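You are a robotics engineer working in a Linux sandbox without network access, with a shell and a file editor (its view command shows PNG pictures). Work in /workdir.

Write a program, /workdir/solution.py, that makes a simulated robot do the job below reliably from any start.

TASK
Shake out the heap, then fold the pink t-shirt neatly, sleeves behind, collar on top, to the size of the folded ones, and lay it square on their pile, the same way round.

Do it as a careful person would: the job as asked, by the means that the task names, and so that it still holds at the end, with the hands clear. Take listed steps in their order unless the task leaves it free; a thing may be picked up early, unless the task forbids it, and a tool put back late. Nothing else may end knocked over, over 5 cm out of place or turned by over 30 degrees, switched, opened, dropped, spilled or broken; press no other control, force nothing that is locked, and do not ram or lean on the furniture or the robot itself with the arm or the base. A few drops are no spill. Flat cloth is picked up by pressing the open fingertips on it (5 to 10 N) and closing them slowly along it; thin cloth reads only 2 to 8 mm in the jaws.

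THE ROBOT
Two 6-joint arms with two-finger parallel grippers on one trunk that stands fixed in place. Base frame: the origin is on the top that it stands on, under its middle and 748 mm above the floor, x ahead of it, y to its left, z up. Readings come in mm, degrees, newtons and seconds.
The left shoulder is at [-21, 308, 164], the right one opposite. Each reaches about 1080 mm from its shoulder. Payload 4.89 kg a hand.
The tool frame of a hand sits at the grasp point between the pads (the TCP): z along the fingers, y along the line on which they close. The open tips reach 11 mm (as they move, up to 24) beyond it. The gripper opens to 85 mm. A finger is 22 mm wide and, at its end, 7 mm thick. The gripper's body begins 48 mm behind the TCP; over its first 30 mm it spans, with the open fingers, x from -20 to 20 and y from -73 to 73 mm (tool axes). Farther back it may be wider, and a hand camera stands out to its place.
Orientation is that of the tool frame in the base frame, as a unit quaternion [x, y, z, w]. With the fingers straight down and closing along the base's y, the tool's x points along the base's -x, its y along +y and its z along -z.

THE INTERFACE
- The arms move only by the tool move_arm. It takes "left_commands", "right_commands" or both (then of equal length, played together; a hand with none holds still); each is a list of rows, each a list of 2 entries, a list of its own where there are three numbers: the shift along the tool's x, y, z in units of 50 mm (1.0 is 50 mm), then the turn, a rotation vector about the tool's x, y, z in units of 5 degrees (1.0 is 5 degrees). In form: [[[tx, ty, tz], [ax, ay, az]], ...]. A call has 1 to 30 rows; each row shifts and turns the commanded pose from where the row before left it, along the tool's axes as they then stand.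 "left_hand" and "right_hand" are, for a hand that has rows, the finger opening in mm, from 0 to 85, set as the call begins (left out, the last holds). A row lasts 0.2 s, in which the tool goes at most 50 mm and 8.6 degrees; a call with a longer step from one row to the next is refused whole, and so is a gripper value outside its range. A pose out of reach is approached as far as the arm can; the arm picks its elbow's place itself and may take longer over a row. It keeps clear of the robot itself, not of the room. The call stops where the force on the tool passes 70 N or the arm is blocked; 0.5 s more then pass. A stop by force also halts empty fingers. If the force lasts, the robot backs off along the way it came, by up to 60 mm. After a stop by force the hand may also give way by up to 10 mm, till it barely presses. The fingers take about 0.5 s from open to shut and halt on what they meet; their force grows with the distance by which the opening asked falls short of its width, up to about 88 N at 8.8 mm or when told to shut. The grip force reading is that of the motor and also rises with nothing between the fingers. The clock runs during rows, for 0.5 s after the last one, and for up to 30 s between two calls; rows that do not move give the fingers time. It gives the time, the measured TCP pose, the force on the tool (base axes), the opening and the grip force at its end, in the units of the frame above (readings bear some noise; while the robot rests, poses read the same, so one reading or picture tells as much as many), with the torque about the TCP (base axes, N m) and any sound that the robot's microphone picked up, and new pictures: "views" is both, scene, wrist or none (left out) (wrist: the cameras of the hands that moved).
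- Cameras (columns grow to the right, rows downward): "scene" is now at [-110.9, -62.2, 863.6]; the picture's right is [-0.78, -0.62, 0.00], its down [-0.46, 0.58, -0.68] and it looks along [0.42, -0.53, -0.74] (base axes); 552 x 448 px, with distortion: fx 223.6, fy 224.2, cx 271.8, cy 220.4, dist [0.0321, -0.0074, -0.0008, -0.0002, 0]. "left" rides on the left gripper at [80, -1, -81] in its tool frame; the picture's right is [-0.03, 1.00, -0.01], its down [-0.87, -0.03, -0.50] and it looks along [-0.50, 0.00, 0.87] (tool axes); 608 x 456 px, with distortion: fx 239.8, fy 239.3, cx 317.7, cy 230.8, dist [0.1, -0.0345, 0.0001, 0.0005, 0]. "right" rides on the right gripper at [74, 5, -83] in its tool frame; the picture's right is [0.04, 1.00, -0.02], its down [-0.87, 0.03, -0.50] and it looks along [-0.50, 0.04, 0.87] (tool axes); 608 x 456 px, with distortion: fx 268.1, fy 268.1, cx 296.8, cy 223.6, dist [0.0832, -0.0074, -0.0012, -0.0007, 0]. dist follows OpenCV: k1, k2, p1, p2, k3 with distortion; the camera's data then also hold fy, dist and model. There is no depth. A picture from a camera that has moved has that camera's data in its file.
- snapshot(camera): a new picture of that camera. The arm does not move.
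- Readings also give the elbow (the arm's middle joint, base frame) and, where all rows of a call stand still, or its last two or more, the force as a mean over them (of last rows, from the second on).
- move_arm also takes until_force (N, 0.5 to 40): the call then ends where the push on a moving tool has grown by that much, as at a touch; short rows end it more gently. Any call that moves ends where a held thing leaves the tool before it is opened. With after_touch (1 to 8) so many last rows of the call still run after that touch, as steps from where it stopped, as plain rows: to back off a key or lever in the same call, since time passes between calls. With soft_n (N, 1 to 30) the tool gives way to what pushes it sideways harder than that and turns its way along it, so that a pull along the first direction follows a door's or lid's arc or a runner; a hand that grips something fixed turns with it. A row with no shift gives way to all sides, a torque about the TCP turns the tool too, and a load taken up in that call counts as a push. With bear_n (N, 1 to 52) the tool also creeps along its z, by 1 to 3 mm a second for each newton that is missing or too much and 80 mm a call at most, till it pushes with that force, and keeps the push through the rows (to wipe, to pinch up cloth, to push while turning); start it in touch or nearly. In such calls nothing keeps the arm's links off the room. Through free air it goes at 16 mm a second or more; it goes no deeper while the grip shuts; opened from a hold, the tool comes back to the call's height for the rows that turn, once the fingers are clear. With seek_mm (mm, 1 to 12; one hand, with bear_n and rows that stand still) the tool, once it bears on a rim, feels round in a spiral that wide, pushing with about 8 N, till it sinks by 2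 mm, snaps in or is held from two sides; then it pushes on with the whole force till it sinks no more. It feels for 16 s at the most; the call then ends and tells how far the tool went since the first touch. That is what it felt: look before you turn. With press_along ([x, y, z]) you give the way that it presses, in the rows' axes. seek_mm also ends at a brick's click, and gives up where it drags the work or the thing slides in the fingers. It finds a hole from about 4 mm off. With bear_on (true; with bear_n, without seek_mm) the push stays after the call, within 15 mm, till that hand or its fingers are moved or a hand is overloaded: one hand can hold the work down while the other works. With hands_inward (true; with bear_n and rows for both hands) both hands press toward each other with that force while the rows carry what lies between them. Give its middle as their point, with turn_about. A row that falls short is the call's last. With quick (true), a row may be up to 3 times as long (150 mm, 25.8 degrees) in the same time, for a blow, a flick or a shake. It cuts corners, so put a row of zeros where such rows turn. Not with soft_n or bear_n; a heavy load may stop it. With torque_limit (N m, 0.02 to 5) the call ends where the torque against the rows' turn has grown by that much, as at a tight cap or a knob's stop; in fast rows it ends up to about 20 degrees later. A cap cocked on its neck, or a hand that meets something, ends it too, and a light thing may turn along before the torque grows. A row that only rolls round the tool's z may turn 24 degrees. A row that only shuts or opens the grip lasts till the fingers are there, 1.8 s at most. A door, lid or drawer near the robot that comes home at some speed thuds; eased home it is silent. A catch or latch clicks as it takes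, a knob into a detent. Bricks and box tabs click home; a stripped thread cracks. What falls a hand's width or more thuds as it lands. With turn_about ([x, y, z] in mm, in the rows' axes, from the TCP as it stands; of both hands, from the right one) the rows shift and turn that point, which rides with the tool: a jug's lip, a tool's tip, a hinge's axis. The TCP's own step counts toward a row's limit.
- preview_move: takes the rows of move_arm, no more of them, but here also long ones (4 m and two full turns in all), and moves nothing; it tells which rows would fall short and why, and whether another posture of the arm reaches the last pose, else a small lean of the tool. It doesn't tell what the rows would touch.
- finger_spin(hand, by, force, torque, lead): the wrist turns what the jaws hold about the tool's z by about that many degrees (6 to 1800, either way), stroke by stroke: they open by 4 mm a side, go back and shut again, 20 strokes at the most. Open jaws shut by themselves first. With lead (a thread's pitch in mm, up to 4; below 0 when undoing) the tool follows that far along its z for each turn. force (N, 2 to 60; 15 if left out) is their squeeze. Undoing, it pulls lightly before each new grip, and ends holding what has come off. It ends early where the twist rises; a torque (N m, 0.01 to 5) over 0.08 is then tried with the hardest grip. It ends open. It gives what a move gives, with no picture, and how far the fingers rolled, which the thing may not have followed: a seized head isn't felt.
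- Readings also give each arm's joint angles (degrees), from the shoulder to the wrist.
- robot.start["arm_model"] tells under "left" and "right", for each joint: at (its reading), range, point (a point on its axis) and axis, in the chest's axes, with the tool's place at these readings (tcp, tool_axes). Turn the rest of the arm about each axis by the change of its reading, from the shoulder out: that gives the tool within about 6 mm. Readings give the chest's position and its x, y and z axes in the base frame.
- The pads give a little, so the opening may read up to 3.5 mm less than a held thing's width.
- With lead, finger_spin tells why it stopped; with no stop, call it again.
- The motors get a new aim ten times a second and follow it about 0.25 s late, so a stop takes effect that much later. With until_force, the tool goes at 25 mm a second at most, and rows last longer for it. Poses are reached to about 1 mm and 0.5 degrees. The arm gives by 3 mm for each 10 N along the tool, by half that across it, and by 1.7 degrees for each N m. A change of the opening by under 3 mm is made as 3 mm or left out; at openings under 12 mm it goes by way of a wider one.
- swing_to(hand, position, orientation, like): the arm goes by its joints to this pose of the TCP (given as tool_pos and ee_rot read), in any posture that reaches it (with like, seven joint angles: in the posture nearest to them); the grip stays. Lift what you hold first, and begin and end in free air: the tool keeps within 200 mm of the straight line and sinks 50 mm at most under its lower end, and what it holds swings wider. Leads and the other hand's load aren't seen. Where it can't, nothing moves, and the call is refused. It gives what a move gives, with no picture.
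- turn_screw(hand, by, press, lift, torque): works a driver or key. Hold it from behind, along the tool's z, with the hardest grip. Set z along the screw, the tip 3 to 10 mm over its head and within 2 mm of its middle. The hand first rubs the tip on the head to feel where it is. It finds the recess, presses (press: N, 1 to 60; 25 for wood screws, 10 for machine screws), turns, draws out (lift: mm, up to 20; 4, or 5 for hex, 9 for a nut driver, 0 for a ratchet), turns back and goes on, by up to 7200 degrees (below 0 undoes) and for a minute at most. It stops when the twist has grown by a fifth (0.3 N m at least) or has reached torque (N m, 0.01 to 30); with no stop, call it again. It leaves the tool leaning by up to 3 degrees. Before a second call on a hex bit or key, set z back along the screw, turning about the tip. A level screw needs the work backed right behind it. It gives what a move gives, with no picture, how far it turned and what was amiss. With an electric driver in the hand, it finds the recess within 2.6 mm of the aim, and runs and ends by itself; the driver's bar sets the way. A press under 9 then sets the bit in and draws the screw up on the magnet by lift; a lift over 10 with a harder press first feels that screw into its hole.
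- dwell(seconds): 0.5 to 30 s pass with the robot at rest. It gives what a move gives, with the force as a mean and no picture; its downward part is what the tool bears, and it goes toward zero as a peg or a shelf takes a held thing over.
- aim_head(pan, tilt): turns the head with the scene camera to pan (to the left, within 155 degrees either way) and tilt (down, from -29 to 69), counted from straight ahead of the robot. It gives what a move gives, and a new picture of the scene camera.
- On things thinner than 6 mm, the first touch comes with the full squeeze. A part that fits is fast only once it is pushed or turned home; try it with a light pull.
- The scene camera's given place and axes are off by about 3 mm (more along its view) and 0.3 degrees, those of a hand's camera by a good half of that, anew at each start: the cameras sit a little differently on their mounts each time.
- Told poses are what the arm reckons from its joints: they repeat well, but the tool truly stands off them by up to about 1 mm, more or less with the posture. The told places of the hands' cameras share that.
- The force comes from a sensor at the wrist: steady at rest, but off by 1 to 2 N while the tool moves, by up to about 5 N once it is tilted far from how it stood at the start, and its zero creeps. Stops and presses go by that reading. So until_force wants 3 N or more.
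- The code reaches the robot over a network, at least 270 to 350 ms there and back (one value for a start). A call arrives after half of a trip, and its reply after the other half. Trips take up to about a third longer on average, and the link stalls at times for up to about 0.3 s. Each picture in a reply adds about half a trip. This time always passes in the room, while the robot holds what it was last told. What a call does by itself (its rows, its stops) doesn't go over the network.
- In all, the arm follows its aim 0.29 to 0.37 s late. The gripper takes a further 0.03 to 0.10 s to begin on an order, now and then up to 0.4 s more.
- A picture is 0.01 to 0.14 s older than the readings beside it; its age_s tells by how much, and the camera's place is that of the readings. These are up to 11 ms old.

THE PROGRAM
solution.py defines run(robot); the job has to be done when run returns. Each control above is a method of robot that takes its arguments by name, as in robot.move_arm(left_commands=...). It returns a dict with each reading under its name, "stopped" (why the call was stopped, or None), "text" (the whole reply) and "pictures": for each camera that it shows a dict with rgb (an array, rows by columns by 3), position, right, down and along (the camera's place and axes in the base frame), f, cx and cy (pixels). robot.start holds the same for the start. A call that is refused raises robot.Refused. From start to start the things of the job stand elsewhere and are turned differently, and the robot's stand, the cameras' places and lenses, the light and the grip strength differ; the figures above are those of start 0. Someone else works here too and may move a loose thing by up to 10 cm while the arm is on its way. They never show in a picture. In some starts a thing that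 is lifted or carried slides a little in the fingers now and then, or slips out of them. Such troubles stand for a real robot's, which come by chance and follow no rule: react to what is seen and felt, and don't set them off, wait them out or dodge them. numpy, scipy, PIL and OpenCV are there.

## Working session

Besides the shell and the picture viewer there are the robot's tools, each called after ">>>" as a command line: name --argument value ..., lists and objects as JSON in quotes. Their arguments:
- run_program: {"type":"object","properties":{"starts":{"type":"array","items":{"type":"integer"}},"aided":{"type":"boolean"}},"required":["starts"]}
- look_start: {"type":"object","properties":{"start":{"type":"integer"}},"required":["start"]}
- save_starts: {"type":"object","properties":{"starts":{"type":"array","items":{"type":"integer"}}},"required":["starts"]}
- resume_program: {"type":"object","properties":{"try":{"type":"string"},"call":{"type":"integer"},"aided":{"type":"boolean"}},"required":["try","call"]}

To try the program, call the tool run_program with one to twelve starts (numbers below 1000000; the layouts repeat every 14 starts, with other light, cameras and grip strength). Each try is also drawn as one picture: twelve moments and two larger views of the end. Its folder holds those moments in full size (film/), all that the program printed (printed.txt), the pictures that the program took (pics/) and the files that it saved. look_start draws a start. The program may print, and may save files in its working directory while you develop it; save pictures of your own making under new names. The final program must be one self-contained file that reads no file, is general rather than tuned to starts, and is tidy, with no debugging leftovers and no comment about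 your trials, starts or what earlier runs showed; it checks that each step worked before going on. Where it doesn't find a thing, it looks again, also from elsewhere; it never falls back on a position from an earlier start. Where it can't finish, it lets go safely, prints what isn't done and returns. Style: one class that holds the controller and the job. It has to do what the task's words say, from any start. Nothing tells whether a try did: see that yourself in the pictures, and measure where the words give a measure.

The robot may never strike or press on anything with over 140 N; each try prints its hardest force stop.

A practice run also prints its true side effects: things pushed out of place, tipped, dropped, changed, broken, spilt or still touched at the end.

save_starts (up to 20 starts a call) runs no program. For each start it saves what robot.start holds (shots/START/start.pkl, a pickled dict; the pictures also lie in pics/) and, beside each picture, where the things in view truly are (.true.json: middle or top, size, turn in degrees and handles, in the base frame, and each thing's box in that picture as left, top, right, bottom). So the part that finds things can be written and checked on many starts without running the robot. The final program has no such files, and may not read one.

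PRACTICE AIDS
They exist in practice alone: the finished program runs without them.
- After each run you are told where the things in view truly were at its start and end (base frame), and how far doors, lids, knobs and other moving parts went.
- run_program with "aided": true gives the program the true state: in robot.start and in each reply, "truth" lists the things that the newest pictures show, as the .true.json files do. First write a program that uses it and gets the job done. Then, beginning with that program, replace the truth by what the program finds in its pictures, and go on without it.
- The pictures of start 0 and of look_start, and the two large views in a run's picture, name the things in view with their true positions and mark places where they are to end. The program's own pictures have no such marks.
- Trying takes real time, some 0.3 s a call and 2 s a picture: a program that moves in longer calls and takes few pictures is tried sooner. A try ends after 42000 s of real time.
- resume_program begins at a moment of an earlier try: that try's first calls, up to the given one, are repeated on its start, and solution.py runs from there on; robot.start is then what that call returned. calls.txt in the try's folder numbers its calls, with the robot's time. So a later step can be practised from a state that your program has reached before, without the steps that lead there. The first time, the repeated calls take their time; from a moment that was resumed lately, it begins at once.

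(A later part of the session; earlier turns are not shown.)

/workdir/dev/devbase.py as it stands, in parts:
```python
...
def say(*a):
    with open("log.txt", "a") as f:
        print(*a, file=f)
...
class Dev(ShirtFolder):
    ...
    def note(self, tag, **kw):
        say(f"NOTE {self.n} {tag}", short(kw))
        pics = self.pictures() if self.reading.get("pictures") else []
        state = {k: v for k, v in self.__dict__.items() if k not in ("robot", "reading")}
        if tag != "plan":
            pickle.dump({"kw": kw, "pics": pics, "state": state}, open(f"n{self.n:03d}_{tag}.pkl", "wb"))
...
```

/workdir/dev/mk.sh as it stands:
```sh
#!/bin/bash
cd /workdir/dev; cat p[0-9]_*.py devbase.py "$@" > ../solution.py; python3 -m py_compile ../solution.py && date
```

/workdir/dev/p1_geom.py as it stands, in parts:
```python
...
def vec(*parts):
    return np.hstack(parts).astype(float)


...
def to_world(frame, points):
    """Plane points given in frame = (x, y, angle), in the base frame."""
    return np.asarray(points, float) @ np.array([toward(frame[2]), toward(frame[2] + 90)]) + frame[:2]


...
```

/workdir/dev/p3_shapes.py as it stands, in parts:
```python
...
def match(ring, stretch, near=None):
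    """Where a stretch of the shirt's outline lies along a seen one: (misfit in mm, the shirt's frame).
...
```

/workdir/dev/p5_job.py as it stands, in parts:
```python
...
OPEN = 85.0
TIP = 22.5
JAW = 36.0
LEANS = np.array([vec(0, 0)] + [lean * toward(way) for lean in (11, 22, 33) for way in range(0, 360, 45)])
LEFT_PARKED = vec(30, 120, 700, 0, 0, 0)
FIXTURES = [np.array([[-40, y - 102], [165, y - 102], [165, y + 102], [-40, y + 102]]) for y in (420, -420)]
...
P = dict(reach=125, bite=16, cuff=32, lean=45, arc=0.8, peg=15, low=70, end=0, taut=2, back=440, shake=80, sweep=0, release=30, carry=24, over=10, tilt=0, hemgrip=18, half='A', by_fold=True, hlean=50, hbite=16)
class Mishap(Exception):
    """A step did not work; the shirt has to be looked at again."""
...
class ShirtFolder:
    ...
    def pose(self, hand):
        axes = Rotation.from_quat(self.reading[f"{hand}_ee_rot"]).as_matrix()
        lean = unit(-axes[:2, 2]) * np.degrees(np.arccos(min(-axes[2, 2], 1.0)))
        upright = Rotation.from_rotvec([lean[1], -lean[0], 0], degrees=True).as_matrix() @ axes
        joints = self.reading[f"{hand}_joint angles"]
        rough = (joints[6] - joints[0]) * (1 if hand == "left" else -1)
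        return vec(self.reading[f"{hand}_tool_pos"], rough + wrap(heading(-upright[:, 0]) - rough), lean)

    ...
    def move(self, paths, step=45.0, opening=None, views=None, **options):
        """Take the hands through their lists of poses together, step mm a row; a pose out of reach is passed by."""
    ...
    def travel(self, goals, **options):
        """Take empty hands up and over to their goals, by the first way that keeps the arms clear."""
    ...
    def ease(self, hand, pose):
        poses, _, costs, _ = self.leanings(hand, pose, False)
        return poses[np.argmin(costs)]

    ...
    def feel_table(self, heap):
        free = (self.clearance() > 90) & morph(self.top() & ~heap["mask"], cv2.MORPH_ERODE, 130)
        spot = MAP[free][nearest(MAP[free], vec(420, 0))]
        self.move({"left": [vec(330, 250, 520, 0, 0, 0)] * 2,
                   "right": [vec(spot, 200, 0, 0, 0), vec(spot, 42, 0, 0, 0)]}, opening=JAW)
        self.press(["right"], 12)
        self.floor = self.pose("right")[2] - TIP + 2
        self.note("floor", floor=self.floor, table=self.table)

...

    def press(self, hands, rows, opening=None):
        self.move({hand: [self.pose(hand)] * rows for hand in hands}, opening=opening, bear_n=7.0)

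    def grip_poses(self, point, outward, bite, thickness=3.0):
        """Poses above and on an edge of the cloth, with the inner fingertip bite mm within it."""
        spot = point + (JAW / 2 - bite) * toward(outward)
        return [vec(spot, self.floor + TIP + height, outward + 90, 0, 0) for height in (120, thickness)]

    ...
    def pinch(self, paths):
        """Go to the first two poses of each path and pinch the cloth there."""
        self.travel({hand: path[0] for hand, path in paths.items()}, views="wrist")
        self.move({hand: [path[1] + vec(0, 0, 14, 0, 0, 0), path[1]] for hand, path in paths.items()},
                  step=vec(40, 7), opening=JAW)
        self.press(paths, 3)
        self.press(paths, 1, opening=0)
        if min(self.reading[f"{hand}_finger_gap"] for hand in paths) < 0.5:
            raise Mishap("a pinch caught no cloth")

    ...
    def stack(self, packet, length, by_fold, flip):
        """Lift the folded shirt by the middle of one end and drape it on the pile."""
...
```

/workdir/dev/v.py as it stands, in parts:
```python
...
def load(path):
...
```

View /workdir/tmp/a.png

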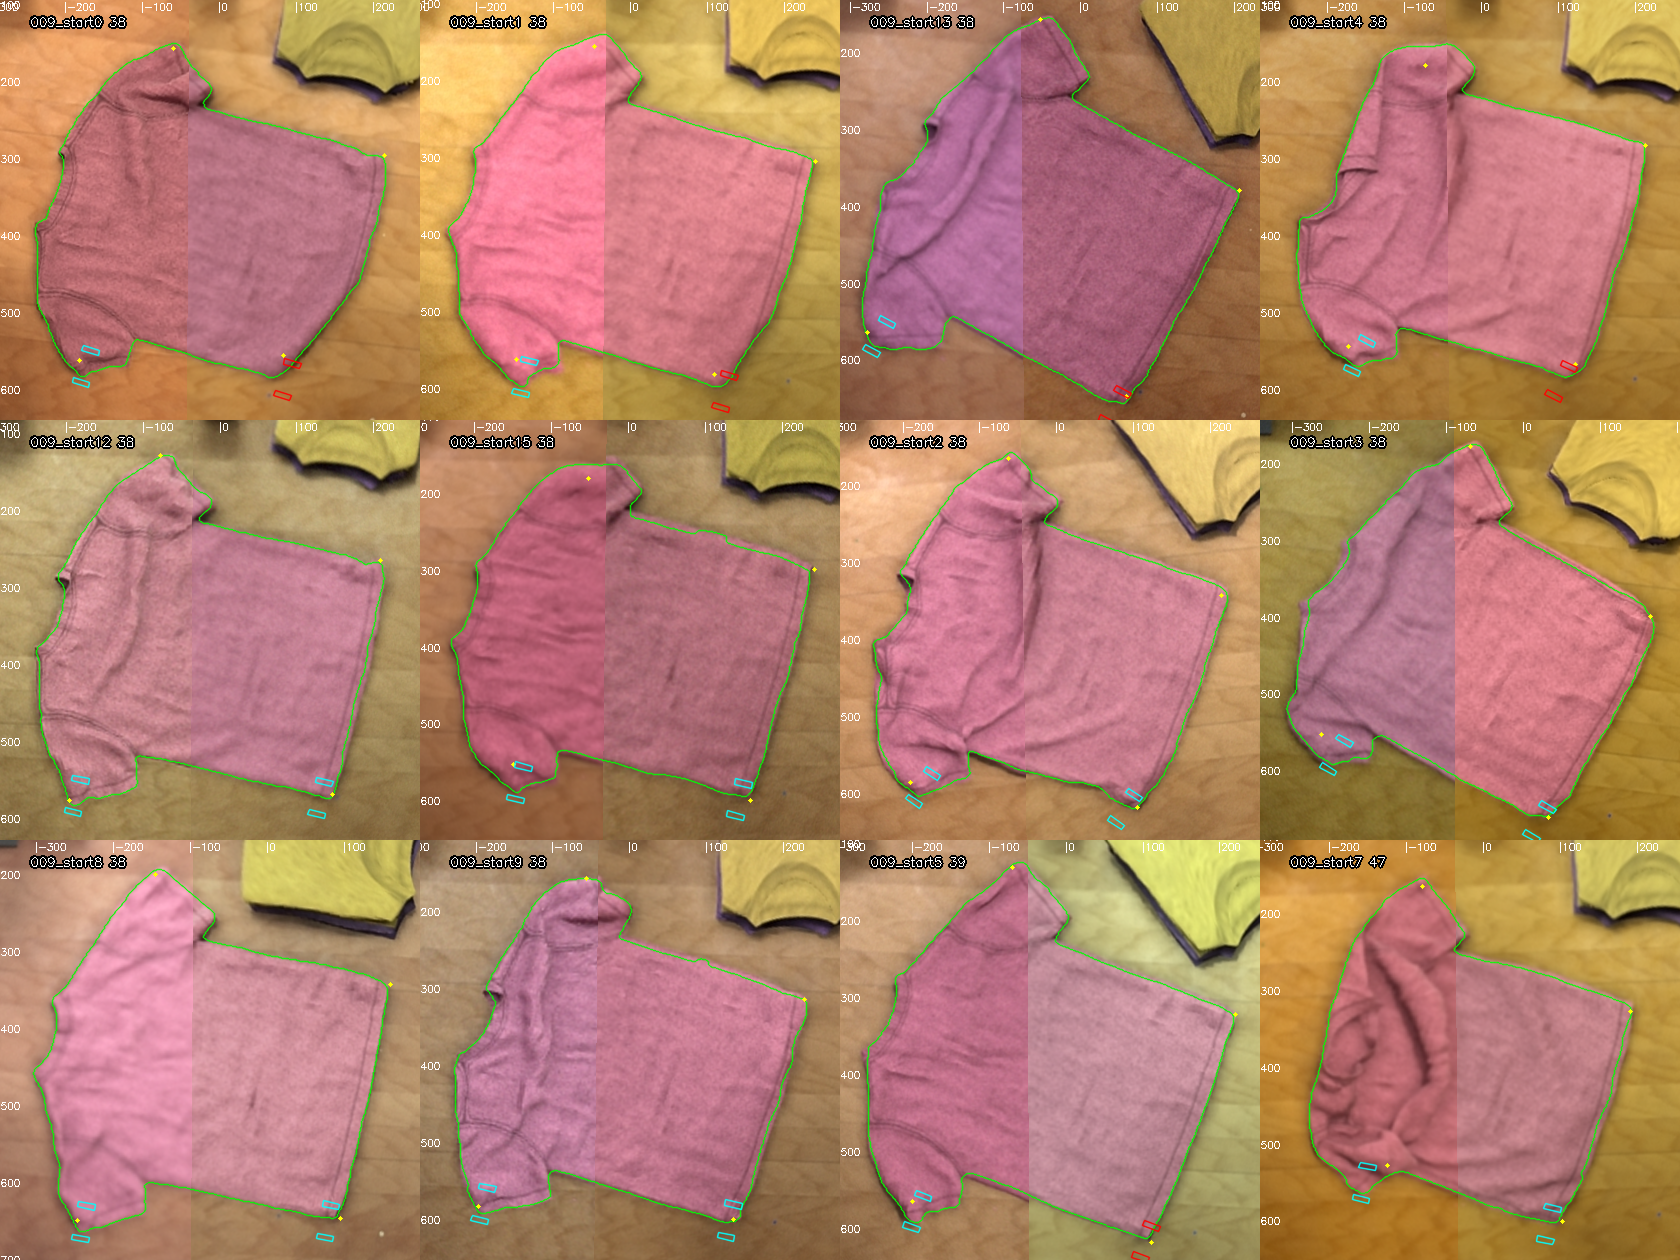

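```bash
cd /workdir/dev && ls ../runs/009_start9 | head -30 | tr '\n' ' '; NOLINE=1 MM=1.15 python3 pz.py 009_start{12,15,3,8}:45 009_start{12,3,9}:52 009_start7:61 009_start{12,9}:62 009_start{15,8}:50
```

```text
calls.txt film film.png log.txt n004_floor.pkl n007_pile.pkl n008_look.pkl n016_look.pkl n016_place.pkl n016_shoulders.pkl n025_look.pkl n025_place.pkl n025_shoulders.pkl n034_flat.pkl n034_look.pkl n034_place.pkl n041_look.pkl n041_side.pkl n048_look.pkl n048_side.pkl n055_look.pkl n055_packet.pkl n058_pile.pkl n066_final.pkl n067_final.pkl pics printed.txt solution.py 
```

View /workdir/tmp/a.png

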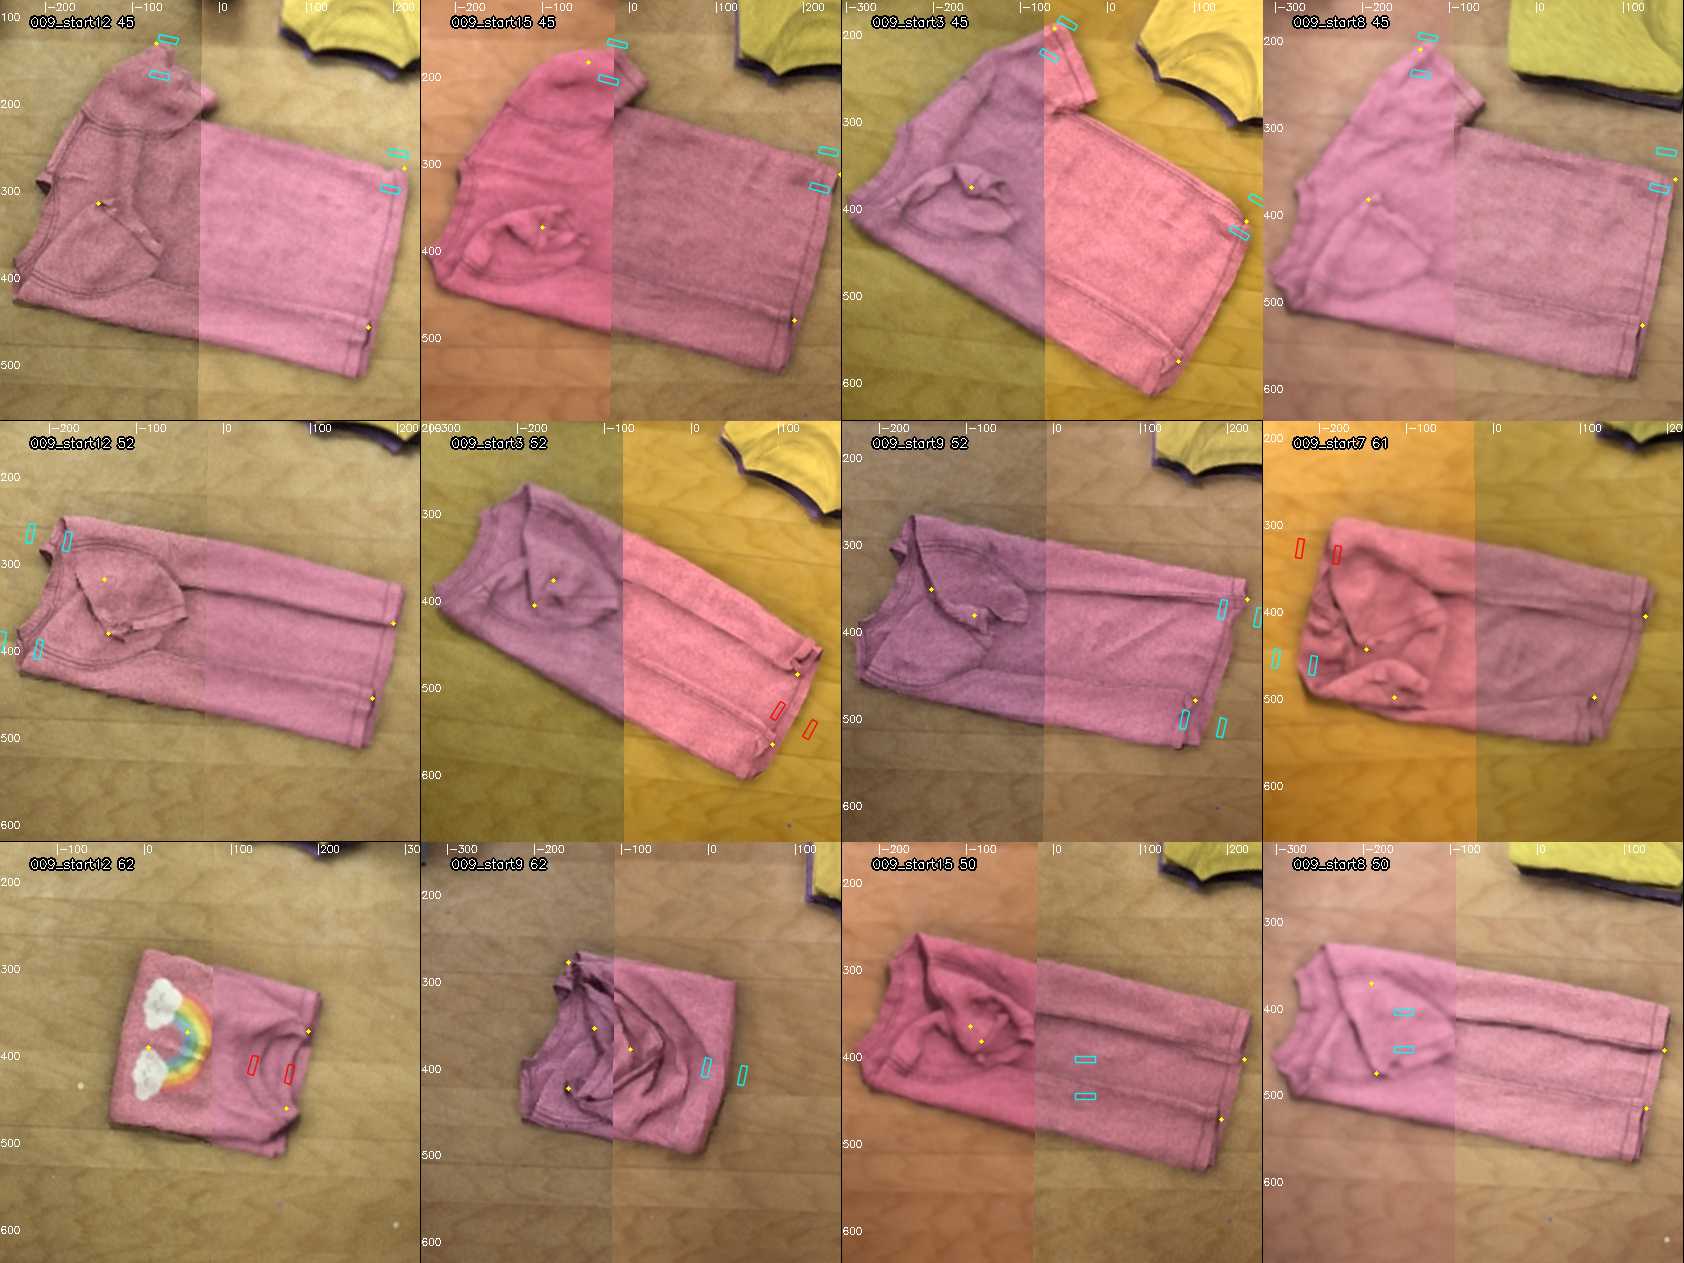

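```bash
cd /workdir/dev && grep -h "NOTE.* pile" ../runs/009*/log.txt | cut -c1-150 | awk 'NR<=16'; grep "NOTE 55\|NOTE 48\|NOTE 58\|NOTE 34\|NOTE 41" ../runs/009_start12/log.txt | cut -c1-330; sed -n '/^\[59 /,$p' ../runs/009_start12/log.txt | cut -c1-170 | head -12; python3 - <<'EOF'
import json,glob
for s in range(14):
    seen=False
    for f in sorted(glob.glob(f'/workdir/shots/{s}/pics/*.true.json')):
        d=json.load(open(f)); d=d if isinstance(d,list) else d.get('things',d)
        for t in d:
            if s==0 and 'pink' in t['name'] and not seen: print(t); seen=True
EOF
for s in 6 10 11; do grep -h "NOTE.* pile" ../runs/*_start$s/log.txt | tail -1 | cut -c1-150; done
```

```text
NOTE 7 pile {'frame': [209.0, 167.0, -10.0], 'size': [0.97, 1.0], 'z': 21.13, 'contrast': 0.72, 'band': 0.07}
NOTE 7 pile {'frame': [202.0, 227.0, 2.0], 'size': [0.96, 1.01], 'z': 27.1, 'contrast': 0.49, 'band': 0.06}
NOTE 7 pile {'frame': [149.0, 161.0, -10.0], 'size': [0.98, 1.0], 'z': 24.35, 'contrast': 0.56, 'band': 0.07}
NOTE 58 pile {'frame': [149.0, 161.0, -10.0], 'size': [0.97, 1.0], 'z': 25.66, 'contrast': 0.55, 'band': 0.06}
NOTE 7 pile {'frame': [279.0, 261.0, 34.0], 'size': [0.97, 1.0], 'z': 31.46, 'contrast': 0.69, 'band': 0.05}
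NOTE 7 pile {'frame': [200.0, 223.0, 2.0], 'size': [0.97, 0.99], 'z': 25.58, 'contrast': 0.67, 'band': 0.06}
NOTE 7 pile {'frame': [213.0, 265.0, 40.0], 'size': [0.98, 1.01], 'z': 29.85, 'contrast': 0.63, 'band': 0.07}
NOTE 7 pile {'frame': [278.0, 110.0, -29.0], 'size': [0.98, 1.0], 'z': 27.51, 'contrast': 0.43, 'band': 0.06}
NOTE 7 pile {'frame': [207.0, 206.0, -4.0], 'size': [0.96, 1.02], 'z': 29.34, 'contrast': 0.53, 'band': 0.06}
NOTE 7 pile {'frame': [200.0, 259.0, 42.0], 'size': [0.98, 1.01], 'z': 33.24, 'contrast': 0.66, 'band': 0.06}
NOTE 7 pile {'frame': [205.0, 223.0, 5.0], 'size': [0.97, 0.99], 'z': 28.2, 'contrast': 0.63, 'band': 0.05}
NOTE 7 pile {'frame': [179.0, 198.0, 84.0], 'size': [0.98, 1.01], 'z': 25.41, 'contrast': 0.67, 'band': 0.04}
NOTE 7 pile {'frame': [219.0, 214.0, 2.0], 'size': [0.97, 1.0], 'z': 22.45, 'contrast': 0.65, 'band': 0.07}
NOTE 58 pile {'frame': [219.0, 214.0, 2.0], 'size': [0.97, 0.99], 'z': 23.59, 'contrast': 0.65, 'band': 0.06}
NOTE 34 look {'cloth': {'middle': [376.0, -23.0], 'area': 138540.0, 'print': 0.0, 'whole': True}}
NOTE 34 place {'frame': [320.0, -230.0, -104.0], 'room': 9.47}
NOTE 34 flat {'m': 1.72, 'm2': 3.98, 'frame': [329.0, -219.0, -103.0], 'collar': [330.0, -220.0, -105.0], 'width': 312.54, 'length': 415.75}
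NOTE 34 plan {'cost': 20.53, 'first': {'right': [568.0, -186.0, 24.0, 77.0, 0.0, 0.0], 'left': [572.0, 132.0, 24.0, -103.0, 0.0, 0.0]}, 'last': {'right': [311.0, -129.0, 46.0, 77.0, -44.0, 10.0], 'left': [444.0, 161.0, 46.0, -103.0, -33.0, 7.0]}}
NOTE 41 look {'cloth': {'middle': [341.0, -10.0], 'area': 105216.0, 'print': 0.0, 'whole': True}}
NOTE 41 side {'m2': 5.3, 'collar': [330.0, -216.0, -106.0], 'cuts': [[97.0, -190.0], [98.0, -195.0], [95.0, -149.0], [97.0, -147.0]]}
NOTE 41 plan {'cost': 0.0, 'first': {'right': [145.0, -63.0, 24.0, 77.0, 0.0, 0.0], 'left': [275.0, 203.0, 24.0, -103.0, 0.0, 0.0]}, 'last': {'right': [381.0, -117.0, 46.0, 77.0, 44.0, -10.0], 'left': [377.0, 180.0, 46.0, -103.0, 44.0, -10.0]}}
NOTE 48 look {'cloth': {'middle': [374.0, -12.0], 'area': 78032.0, 'print': 0.0, 'whole': True}}
NOTE 48 side {'m2': 5.99, 'collar': [329.0, -217.0, -105.0], 'cuts': [[96.0, -95.0], [98.0, -99.0], [94.0, -101.0], [96.0, -97.0]]}
NOTE 48 plan {'cost': 119.17, 'first': {'right': [394.0, -233.0, 28.0, 168.0, 11.0, -2.0], 'left': [266.0, -199.0, 28.0, -12.0, -11.0, 2.0]}, 'last': {'right': [482.0, 174.0, 58.0, 168.0, 17.0, 27.0], 'left': [351.0, 195.0, 58.0, -12.0, -4.0, 32.0]}}
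NOTE 55 look {'cloth': {'middle': [402.0, 90.0], 'area': 30668.0, 'print': 0.0, 'whole': True}}
NOTE 55 packet {'packet': [373.0, -24.0, 76.0], 'length': 217.12, 'width': 196.96}
NOTE 58 pile {'frame': [149.0, 161.0, -10.0], 'size': [0.97, 1.0], 'z': 25.66, 'contrast': 0.55, 'band': 0.06}
NOTE 58 plan {'cost': 4.01, 'first': {'right': [415.0, 147.0, 30.0, 166.0, 0.0, 0.0]}, 'last': {'right': [92.0, 171.0, 70.0, 80.0, 0.0, 0.0]}}
[59 t=207.7 real=1346] rows=25 {'views': 'wrist'} 
     right [415, 148, 142, 167, 0, 0] F [-0.5, -0.1, 0.1] gap 85.2 0.0 j [46, 28, 0, 86, 113, 90, -120]
      T c [395, 67, 4] own [[371, 190, 7], [459, 164, 3], [372, 51, 5], [389, 6, 2]] neck [414, 170, -3] open 0.29 top 27.0
[60 t=209.8 real=1351] rows=5 {'right_hand': 36.0} 
     right [415, 146, 29, 166, 0, 0] F [0.4, -0.4, 0.1] gap 36.5 0.0 j [46, 35, 0, 93, 128, 90, -120]
      T c [395, 67, 4] own [[371, 190, 7], [459, 164, 3], [372, 51, 5], [389, 6, 2]] neck [414, 170, -3] open 0.29 top 27.0
[61 t=211.3 real=1364] rows=3 {'bear_n': 7.0} 
     right [415, 146, 21, 166, 0, 0] F [-0.2, -0.3, 1.2] gap 36.5 0.1 j [46, 36, 0, 93, 129, 90, -120]
      T c [395, 67, 4] own [[372, 190, 7], [458, 164, 3], [372, 51, 5], [389, 6, 2]] neck [414, 170, -3] open 0.29 top 26.0
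[62 t=213.7 real=1389] rows=1 {'right_hand': 0, 'bear_n': 7.0} 
     right [415, 147, 18, 166, 0, 0] F [-1.0, -2.1, 7.1] gap 0.0 27.2 j [46, 36, 0, 93, 129, 90, -120]
      T c [397, 79, 4] own [[375, 201, 6], [460, 172, 2], [375, 63, 4], [390, 17, 4]] neck [419, 178, -2] open 0.29 top 27.0
{'name': 'pink t-shirt', 'centre': [313.0, -429.0, 23.0], 'corners': [[355.0, -328.0, -7.0], [215.0, -502.0, -5.0], [264.0, -530.0, -5.0], [430.0, -378.0, 0.0]], 'top_z': 103.0, 'own_corners': [[319.0, -508.0, -7.0], [309.0, -435.0, -7.0], [410.0, -377.0, -7.0], [237.0, -485.0, -7.0]], 'lies_open': 0.2, 'neck': [334.0, -344.0, -3.0], 'box': [-9, -16, 67, 50]}grep: ../runs/*_start6/log.txt: No such file or directory
grep: ../runs/*_start10/log.txt: No such file or directory
grep: ../runs/*_start11/log.txt: No such file or directory
```

```bash
cd /workdir/dev && cat > st.py <<'EOF'
"""st.py run : python source restoring the state of the last note of that run"""
import sys,glob,pickle,numpy as np
f=sorted(glob.glob(f'/workdir/runs/{sys.argv[1]}/n{sys.argv[2] if len(sys.argv)>2 else ""}*.pkl'))[-1]
s=pickle.load(open(f,'rb'))['state']
def lit(v):
    if isinstance(v,dict): return '{'+', '.join(f'{k!r}: {lit(x)}' for k,x in v.items())+'}'
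    if isinstance(v,np.ndarray): return f'np.array({v.round(3).tolist()})'
    if isinstance(v,np.generic): return repr(v.item())
    return repr(v)
print('STATE =',lit(s))
EOF
python3 st.py 009_start12 058 > state.py; cat state.py | cut -c1-300
cat >> devbase.py <<'EOF'
    def finals(self):
        middle = to_world(self.pile["frame"], [-110, 0])
        pics = []
        for offset, lean in ((vec(70, 10), vec(28, 0)), (vec(170, -90), vec(38, -10))):
            self.travel({"right": self.ease("right", vec(middle + offset, 290, 0, lean))}, views="both", opening=OPEN)
            self.note("final")
        say([t for t in self.reading.get("truth", []) if "shirt" in t["name"]])
EOF
cat > x5.py <<'EOF'
def run(robot):
    global JAW
    j = Dev(robot); j.__dict__.update(STATE)
    try:
        P.update(carry=24)
        j.stack(vec(373, -24, 76), 217, True, False)
        j.finals()
    except Exception:
        say(traceback.format_exc())
EOF
./mk.sh state.py x5.py; grep -n "" ../runs/009_start12/calls.txt | sed -n '56,60p' | cut -c1-120
```

```text
STATE = {'floor': -1.0, 'table': np.array([643.544, -533.677, -2.25]), 'pile': {'frame': np.array([148.978, 161.022, -10.152]), 'size': np.array([0.973, 0.997]), 'z': 25.663206298570955, 'contrast': 0.5527243119531033, 'band': 0.06327223032712936}, 'n': 58}
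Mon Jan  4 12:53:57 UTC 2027
56:56 195.1 s move_arm
57:57 199.0 s move_arm
58:58 201.2 s move_arm
59:59 207.7 s move_arm
60:60 209.8 s move_arm
```

>>> resume_program --try "009_start12" --call 58 --aided true

```text
start 12: the program ran to its end; ended at 214 s after 4 calls; force stops 0; side effects: rainbow tee is still touched; picture: runs/010_start12/film.png
truly, at the start (base frame, mm): pink t-shirt middle [273.0, -410.0, 22.0], its own corners (two of the hem, then the upper outer ends) [[268.0, -489.0, -8.0], [269.0, -417.0, -8.0], [377.0, -373.0, -8.0], [190.0, -455.0, -8.0]], the middle of its top edge [306.0, -330.0, -4.0], 21% lying open
truly, at the end (base frame, mm): pink t-shirt middle [395.0, 65.0, 3.0], its own corners (two of the hem, then the upper outer ends) [[371.0, 190.0, 7.0], [457.0, 163.0, 4.0], [371.0, 50.0, 4.0], [387.0, 5.0, -5.0]], the middle of its top edge [411.0, 165.0, -3.0], 30% lying open; folded purple t-shirt middle [49.0, 172.0, 0.0]; folded yellow t-shirt middle [44.0, 178.0, 20.0]
```

```bash
cd /workdir/dev; cut -c1-170 ../runs/010_start12/log.txt | head -20
```

```text
NOTE 58 plan {'cost': 4.34, 'first': {'right': [374.0, -18.0, 30.0, 166.0, 0.0, 0.0]}, 'last': {'right': [-40.0, 195.0, 70.0, 80.0, 0.0, 0.0]}}
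[59 t=207.3 real=946] rows=25 {'views': 'wrist'} 
     right [375, -17, 142, 166, 0, 0] F [0.3, 0.2, 0.3] gap 85.2 0.1 j [37, 8, 0, 113, 121, 90, -130]
      T c [395, 67, 4] own [[371, 190, 7], [459, 164, 3], [372, 51, 5], [389, 6, 2]] neck [414, 170, -3] open 0.29 top 27.0
[60 t=209.4 real=958] rows=5 {'right_hand': 36.0} 
     right [374, -19, 29, 166, 0, 0] F [0.1, -0.2, 0.7] gap 36.5 0.0 j [37, 18, 0, 120, 139, 90, -129]
      T c [395, 67, 4] own [[371, 190, 7], [459, 164, 3], [372, 51, 5], [388, 6, -3]] neck [414, 169, -3] open 0.29 top 26.0
[61 t=211.0 real=980] rows=3 {'bear_n': 7.0} 
     right [374, -19, 25, 166, 0, 0] F [0.0, 0.1, 1.3] gap 36.5 0.8 j [37, 19, 0, 121, 140, 90, -129]
      T c [395, 66, 3] own [[371, 190, 7], [458, 164, 3], [372, 51, 4], [388, 6, -6]] neck [413, 168, -3] open 0.29 top 26.0
[62 t=213.7 real=1013] rows=1 {'right_hand': 0, 'bear_n': 7.0} 
     right [375, -19, 19, 166, 0, 0] F [-0.3, -0.7, 6.3] gap 0.0 24.5 j [37, 20, 0, 121, 141, 90, -129]
      T c [395, 65, 3] own [[371, 190, 7], [457, 163, 4], [371, 50, 4], [387, 5, -5]] neck [411, 165, -3] open 0.3 top 27.0
Traceback (most recent call last):
  File "solution.py", line 873, in run
    j.stack(vec(373, -24, 76), 217, True, False)
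    ~~~~~~~^^^^^^^^^^^^^^^^^^^^^^^^^^^^^^^^^^^^^
  File "solution.py", line 811, in stack
    self.pinch(paths)
    ~~~~~~~~~~^^^^^^^
```

View /workdir/runs/010_start12/film.png

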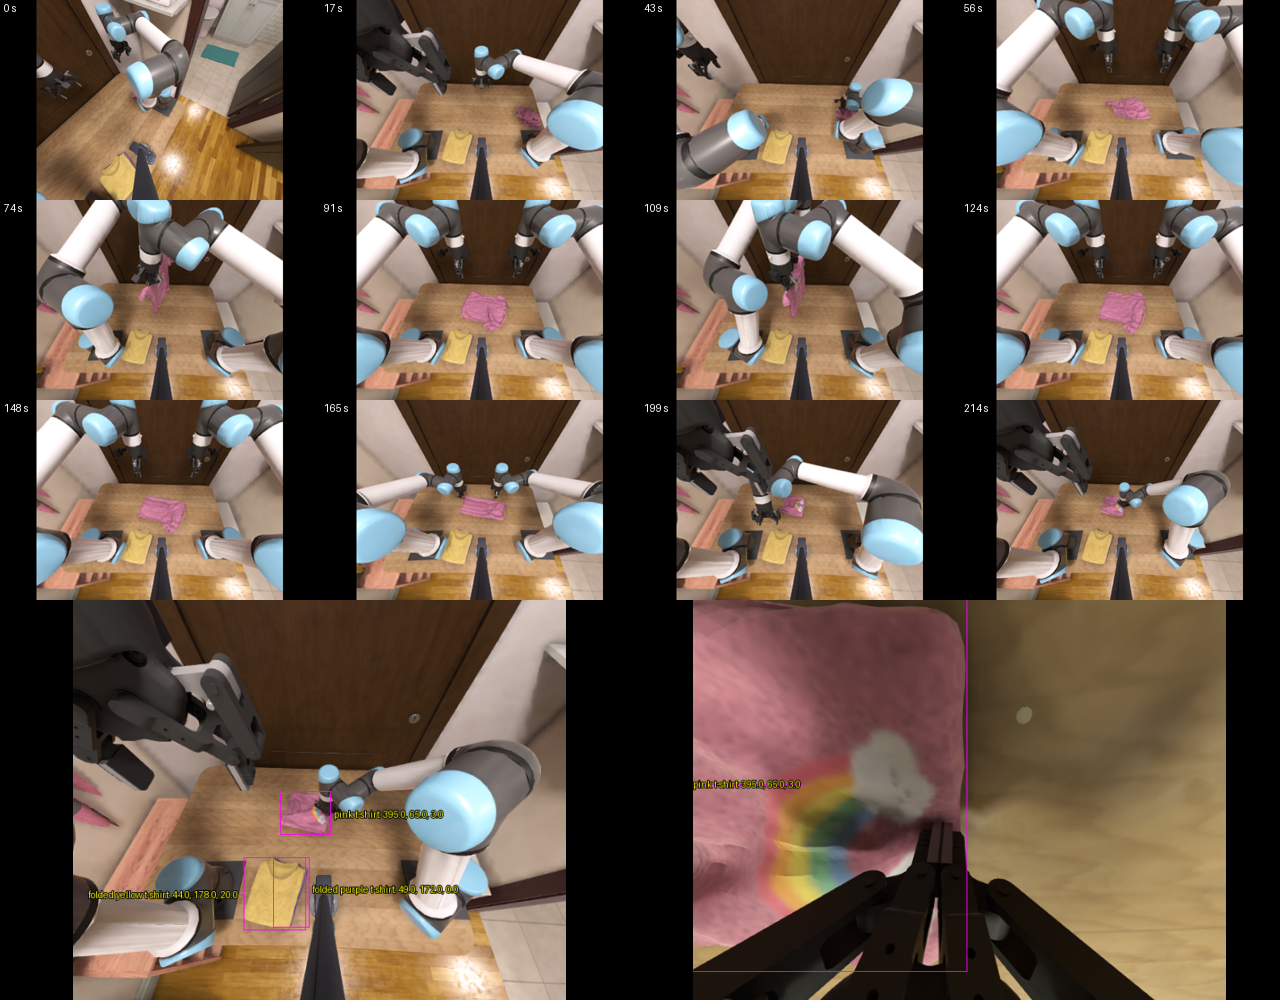

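```bash
cd /workdir/dev && cat > pf.py <<'EOF'
import sys,glob,re
for f in sorted(glob.glob(f'/workdir/runs/{sys.argv[1]}/log.txt')):
    L=open(f).read().split('\n'); out=[]; prev=None
    fl=re.search(r"'floor': ([-\d.]+)",'\n'.join(L)); fl=float(fl.group(1)) if fl else 0
    for i,l in enumerate(L):
        m=re.match(r'\[(\d+) t=([\d.]+)',l)
        if m:
            g=[re.search(r'(left|right) (\[.*?\]) F (\[.*?\]) gap ([\d.]+)',x) for x in L[i+1:i+3]]; g=[x for x in g if x]
            if "_hand': 0" in l:
                out.append(' '.join(f"{eval(a.group(2))[2]-fl-20.5:.0f}>{eval(b.group(2))[2]-fl-20.5:.0f}/{eval(a.group(3))[2]:.0f}N{'' if float(b.group(4))>.4 else '!MISS'}" for a,b in zip(prev,g)))
            prev=g
    print(f.split('/')[-2],' | '.join(out))
EOF
python3 pf.py '009*'; sed -n '/^\[3 /,/^NOTE/p' ../runs/009_start12/log.txt | cut -c1-150
```

```text
009_start0 3>4/8N | 2>3/4N 1>3/8N | 1>2/8N 1>3/9N | 3>3/5N!MISS 3>4/8N
009_start1 4>5/6N | 2>3/8N 2>3/6N | 2>3/10N 2>3/8N | 4>5/6N!MISS 4>5/5N
009_start12 -0>-2/1N | -2>-2/1N 2>-2/1N | -4>-2/2N 0>-2/1N | -2>-2/0N -2>-2/1N | -0>-2/0N -2>-2/1N | 0>-0/0N 2>0/0N | 2>-2/1N!MISS
009_start13 3>4/7N | 2>3/8N 2>3/9N | 2>3/8N 2>3/7N | 2>3/8N!MISS 2>3/10N
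009_start15 3>4/8N | 2>4/8N 2>3/8N | 2>3/9N 2>4/10N | 2>3/11N 3>4/8N | 2>3/7N 3>4/8N
009_start2 3>4/7N | 2>4/7N 1>3/9N | 2>3/9N 2>3/8N | 2>4/11N 3>4/7N | 2>3/8N 2>3/7N
009_start3 4>5/6N | 2>3/7N 2>3/9N | 2>3/8N 3>4/9N | 3>4/7N 2>4/9N | 3>4/5N 2>3/10N | 3>4/5N!MISS
009_start4 2>3/9N | 2>4/7N 1>3/6N | 2>3/9N 2>3/7N | 2>3/11N!MISS 3>4/4N
009_start5 4>5/7N | 1>3/6N 1>3/10N | 2>3/10N 2>3/8N | 2>3/9N!MISS 3>4/10N
009_start7 3>4/8N | 3>4/7N 2>3/8N | 2>4/9N 4>5/5N | 3>4/8N 3>4/8N | 2>4/8N 2>3/8N | 2>4/10N 2>4/8N | 5>6/7N!MISS 4>5/6N
009_start8 1>0/1N | -2>-1/0N -1>-1/1N | -2>-1/3N -1>0/1N | -2>-1/3N -2>0/2N | -2>-1/1N -1>-1/2N
009_start9 0>0/3N | -1>0/2N -1>0/1N | -1>-1/2N 0>0/1N | -1>0/3N -1>0/2N | -1>0/1N 0>1/2N | 3>2/1N 2>2/3N | 3>3/1N
[3 t=9.7 real=10] rows=15 {'left_hand': 36.0, 'right_hand': 36.0} 
     left [329, 250, 520, 0, 0, 0] F [-0.1, -0.4, -0.1] gap 36.5 0.1 j [8, -20, 0, 80, 59, 90, 8]
     right [417, 3, 43, 0, 0, 0] F [0.4, -0.4, 0.5] gap 36.0 0.0 j [36, 22, 0, 112, 134, 90, 36]
      T c [273, -410, 22] own [[268, -489, -8], [269, -417, -8], [377, -373, -8], [190, -455, -8]] neck [306, -330, -4] open 0.21 top 102.0
[4 t=13.1 real=13] rows=12 {'bear_n': 7.0} 
     right [417, 3, 20, 0, 0, 0] F [0.5, -0.1, 0.4] gap 36.0 0.0 j [36, 24, 0, 114, 138, 90, 36]
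      T c [273, -410, 22] own [[268, -489, -8], [269, -417, -8], [377, -373, -8], [190, -455, -8]] neck [306, -330, -4] open 0.21 top 102.0
NOTE 4 floor {'floor': -1.0, 'table': [643.0, -538.0, -2.0]}
```

```bash
cd /workdir/dev && grep -h "floor" ../runs/009_start{0,1,4}/log.txt | cut -c1-60; python3 - <<'EOF'
s=open('p5_job.py').read()
old=s[s.index("    def press(self, hands, rows"):s.index("    def grip_poses")]
new='''    def press(self, hands):
        """Let the fingertips sink until they bear on what is under them."""
        for _ in range(8):
            self.move({hand: [self.pose(hand)] * 3 for hand in hands}, bear_n=PRESS)
            if min(self.reading[f"{hand}_contact_force"][2] for hand in hands) > PRESS - 2.5:
                return
        raise Mishap("the fingers met nothing")

'''
s=s.replace(old,new)
s=s.replace('self.press(["right"], 12)','self.press(["right"])').replace("vec(spot, 42, 0, 0, 0)","vec(spot, 38, 0, 0, 0)")
s=s.replace('''        self.press(paths, 3)
        self.press(paths, 1, opening=0)
''','''        self.press(paths)
        self.move({hand: [self.pose(hand)] for hand in paths}, opening=0, bear_n=PRESS)
''')
s=s.replace("JAW = 36.0\n","JAW = 36.0\nPRESS = 7.0\n")
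open('p5_job.py','w').write(s)
EOF
sed -i "s/'floor': -1.0/'floor': -8.5/" state.py; ./mk.sh state.py x5.py
```

```text
NOTE 4 floor {'floor': -5.6, 'table': [619.0, -630.0, -8.0]}
NOTE 4 floor {'floor': -1.7, 'table': [686.0, -489.0, -1.0]}
NOTE 4 floor {'floor': 2.1, 'table': [667.0, -490.0, -2.0]}
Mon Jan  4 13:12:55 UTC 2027
```

>>> resume_program --try "009_start12" --call 58 --aided true

```text
start 12: the program ran to its end; ended at 233 s after 9 calls; force stops 0; side effects: none; picture: runs/011_start12/film.png
truly, at the start (base frame, mm): pink t-shirt middle [273.0, -410.0, 22.0], its own corners (two of the hem, then the upper outer ends) [[268.0, -489.0, -8.0], [269.0, -417.0, -8.0], [377.0, -373.0, -8.0], [190.0, -455.0, -8.0]], the middle of its top edge [306.0, -330.0, -4.0], 21% lying open
truly, at the end (base frame, mm): pink t-shirt middle [57.0, 176.0, 49.0], its own corners (two of the hem, then the upper outer ends) [[141.0, 154.0, 32.0], [150.0, 108.0, 29.0], [102.0, 199.0, 56.0], [22.0, 184.0, 48.0]], the middle of its top edge [149.0, 152.0, 52.0], 24% lying open; folded yellow t-shirt middle [44.0, 178.0, 20.0]; folded purple t-shirt middle [49.0, 172.0, 0.0]
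```

```bash
cd /workdir/dev; cut -c1-170 ../runs/011_start12/log.txt | tail -32; tail -1 ../runs/011_start12/log.txt | cut -c1-1200; ls ../runs/011_start12/pics | grep png | tr '\n' ' '; cat mont.py
```

```text
NOTE 58 plan {'cost': 4.34, 'first': {'right': [374.0, -18.0, 22.0, 166.0, 0.0, 0.0]}, 'last': {'right': [-40.0, 195.0, 70.0, 80.0, 0.0, 0.0]}}
[59 t=207.4 real=7] rows=25 {'views': 'wrist'} 
     right [375, -17, 134, 167, 0, 0] F [0.0, -0.1, 0.4] gap 85.2 0.1 j [37, 8, 0, 113, 122, 90, -130]
      T c [395, 67, 4] own [[371, 190, 7], [459, 164, 3], [372, 51, 5], [389, 6, 2]] neck [414, 170, -3] open 0.29 top 27.0
[60 t=209.4 real=15] rows=5 {'right_hand': 36.0} 
     right [375, -19, 22, 166, 0, 0] F [-0.2, -0.5, 1.9] gap 36.5 0.4 j [37, 19, 0, 121, 141, 90, -129]
      T c [395, 66, 3] own [[371, 190, 7], [458, 163, 4], [372, 51, 4], [388, 6, -7]] neck [412, 167, -3] open 0.29 top 26.0
[61 t=211.0 real=34] rows=3 {'bear_n': 7.0} 
     right [375, -18, 20, 166, 0, 0] F [-0.5, -0.5, 5.0] gap 36.5 0.7 j [37, 20, 0, 121, 141, 90, -129]
      T c [395, 66, 3] own [[371, 190, 7], [458, 163, 4], [372, 51, 4], [388, 6, -7]] neck [412, 167, -3] open 0.29 top 27.0
[62 t=212.7 real=60] rows=1 {'right_hand': 0, 'bear_n': 7.0} 
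     right [375, -18, 20, 166, 0, 0] F [-0.2, 0.3, 5.5] gap 3.1 32.7 j [37, 20, 0, 121, 141, 90, -129]
      T c [394, 63, 3] own [[371, 190, 7], [456, 162, 3], [371, 49, 4], [387, 4, -5]] neck [409, 160, -4] open 0.29 top 28.0
[63 t=218.1 real=133] rows=22 {'views': 'both'} 
     right [180, 154, 310, 80, 0, 0] F [0.1, -0.6, -0.2] gap 3.1 33.1 j [65, 11, 0, 84, 94, 90, -15]
      T c [176, 155, 179] own [[129, 156, 39], [138, 119, 48], [195, 182, 170], [181, 152, 230]] neck [198, 154, 93] open 0.12 top 297.0
[64 t=223.2 real=203] rows=19 {'views': 'both'} 
     right [-39, 195, 70, 80, 0, 0] F [0.6, -0.6, 0.8] gap 3.1 33.3 j [87, 27, 0, 99, 126, 90, 7]
      T c [53, 177, 49] own [[138, 155, 32], [148, 109, 31], [97, 200, 57], [18, 184, 44]] neck [145, 153, 54] open 0.24 top 75.0
[65 t=226.2 real=253] rows=8 {'right_hand': 30} 
     right [-73, 202, 170, 80, 0, 0] F [0.0, -0.3, 0.0] gap 30.0 0.0 j [90, 22, 0, 90, 111, 90, 10]
      T c [57, 176, 49] own [[141, 154, 32], [150, 108, 29], [102, 199, 56], [22, 184, 48]] neck [149, 152, 52] open 0.24 top 76.0
[66 t=230.1 real=258] rows=13 {'right_hand': 85.0, 'views': 'both'} 
     right [111, 190, 290, 0, 28, 0] F [-1.0, 0.4, -0.7] gap 85.2 0.0 j [63, 18, 0, 78, 82, 65, 59]
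      T c [57, 176, 49] own [[141, 154, 32], [150, 108, 29], [102, 199, 56], [22, 184, 48]] neck [149, 152, 52] open 0.24 top 76.0
NOTE 66 final {}
[67 t=232.4 real=261] rows=5 {'right_hand': 85.0, 'views': 'both'} 
     right [210, 90, 291, 0, 38, -10] F [-1.3, 1.1, -1.1] gap 85.2 0.0 j [44, 8, 0, 92, 77, 57, 37]
      T c [57, 176, 49] own [[141, 154, 32], [150, 108, 29], [102, 199, 56], [22, 184, 48]] neck [149, 152, 52] open 0.24 top 76.0
NOTE 67 final {}
[{'name': 'pink t-shirt', 'centre': [57.0, 176.0, 49.0], 'corners': [[-13.0, 262.0, 40.0], [-26.0, 112.0, 40.0], [163.0, 102.0, 37.0], [152.0, 245.0, 33.0]], 'top_z': 76.
[{'name': 'pink t-shirt', 'centre': [57.0, 176.0, 49.0], 'corners': [[-13.0, 262.0, 40.0], [-26.0, 112.0, 40.0], [163.0, 102.0, 37.0], [152.0, 245.0, 33.0]], 'top_z': 76.0, 'own_corners': [[141.0, 154.0, 32.0], [150.0, 108.0, 29.0], [102.0, 199.0, 56.0], [22.0, 184.0, 48.0]], 'lies_open': 0.24, 'neck': [149.0, 152.0, 52.0]}, {'name': 'folded yellow t-shirt', 'centre': [44.0, 178.0, 20.0], 'corners': [[-55.0, 268.0, 20.0], [-83.0, 131.0, 21.0], [113.0, 69.0, 27.0], [150.0, 252.0, 27.0]], 'top_z': 31.0}, {'name': 'folded purple t-shirt', 'centre': [49.0, 172.0, 0.0], 'corners': [[-45.0, 265.0, 3.0], [-79.0, 130.0, 3.0], [112.0, 60.0, 7.0], [157.0, 240.0, 8.0]], 'top_z': 10.0}]
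085_right.png 086_right.png 091_right.png 091_scene.png 092_right.png 092_scene.png 094_right.png 094_scene.png 095_right.png 095_scene.png #!/usr/bin/env python3
import sys
from PIL import Image, ImageDraw
args=sys.argv[1:]
cols=3; sc=1.0; out='/workdir/tmp/a.png'
while args[0].startswith('-'):
    k=args.pop(0); v=args.pop(0)
    if k=='-c': cols=int(v)
    if k=='-s': sc=float(v)
    if k=='-o': out=v
ims=[Image.open(a).convert('RGB') for a in args]
ims=[i.resize((int(i.width*sc),int(i.height*sc)),Image.LANCZOS) for i in ims]
w=max(i.width for i in ims); h=max(i.height for i in ims)
cols=min(cols,len(ims))
W=Image.new('RGB',(w*cols,h*((len(ims)+cols-1)//cols)))
d=ImageDraw.Draw(W)
for k,i in enumerate(ims):
    W.paste(i,(k%cols*w,k//cols*h)); d.text((k%cols*w+3,k//cols*h+3),args[k].replace('/workdir/','').replace('runs/','').replace('pics/','')[-40:],fill=(0,255,0))
W.save(out)
```

```bash
cd /workdir/runs/011_start12/pics && python3 /workdir/dev/mont.py 091_scene.png 092_scene.png 095_scene.png 092_right.png 094_right.png 095_right.png
```

```text
(no output)
```

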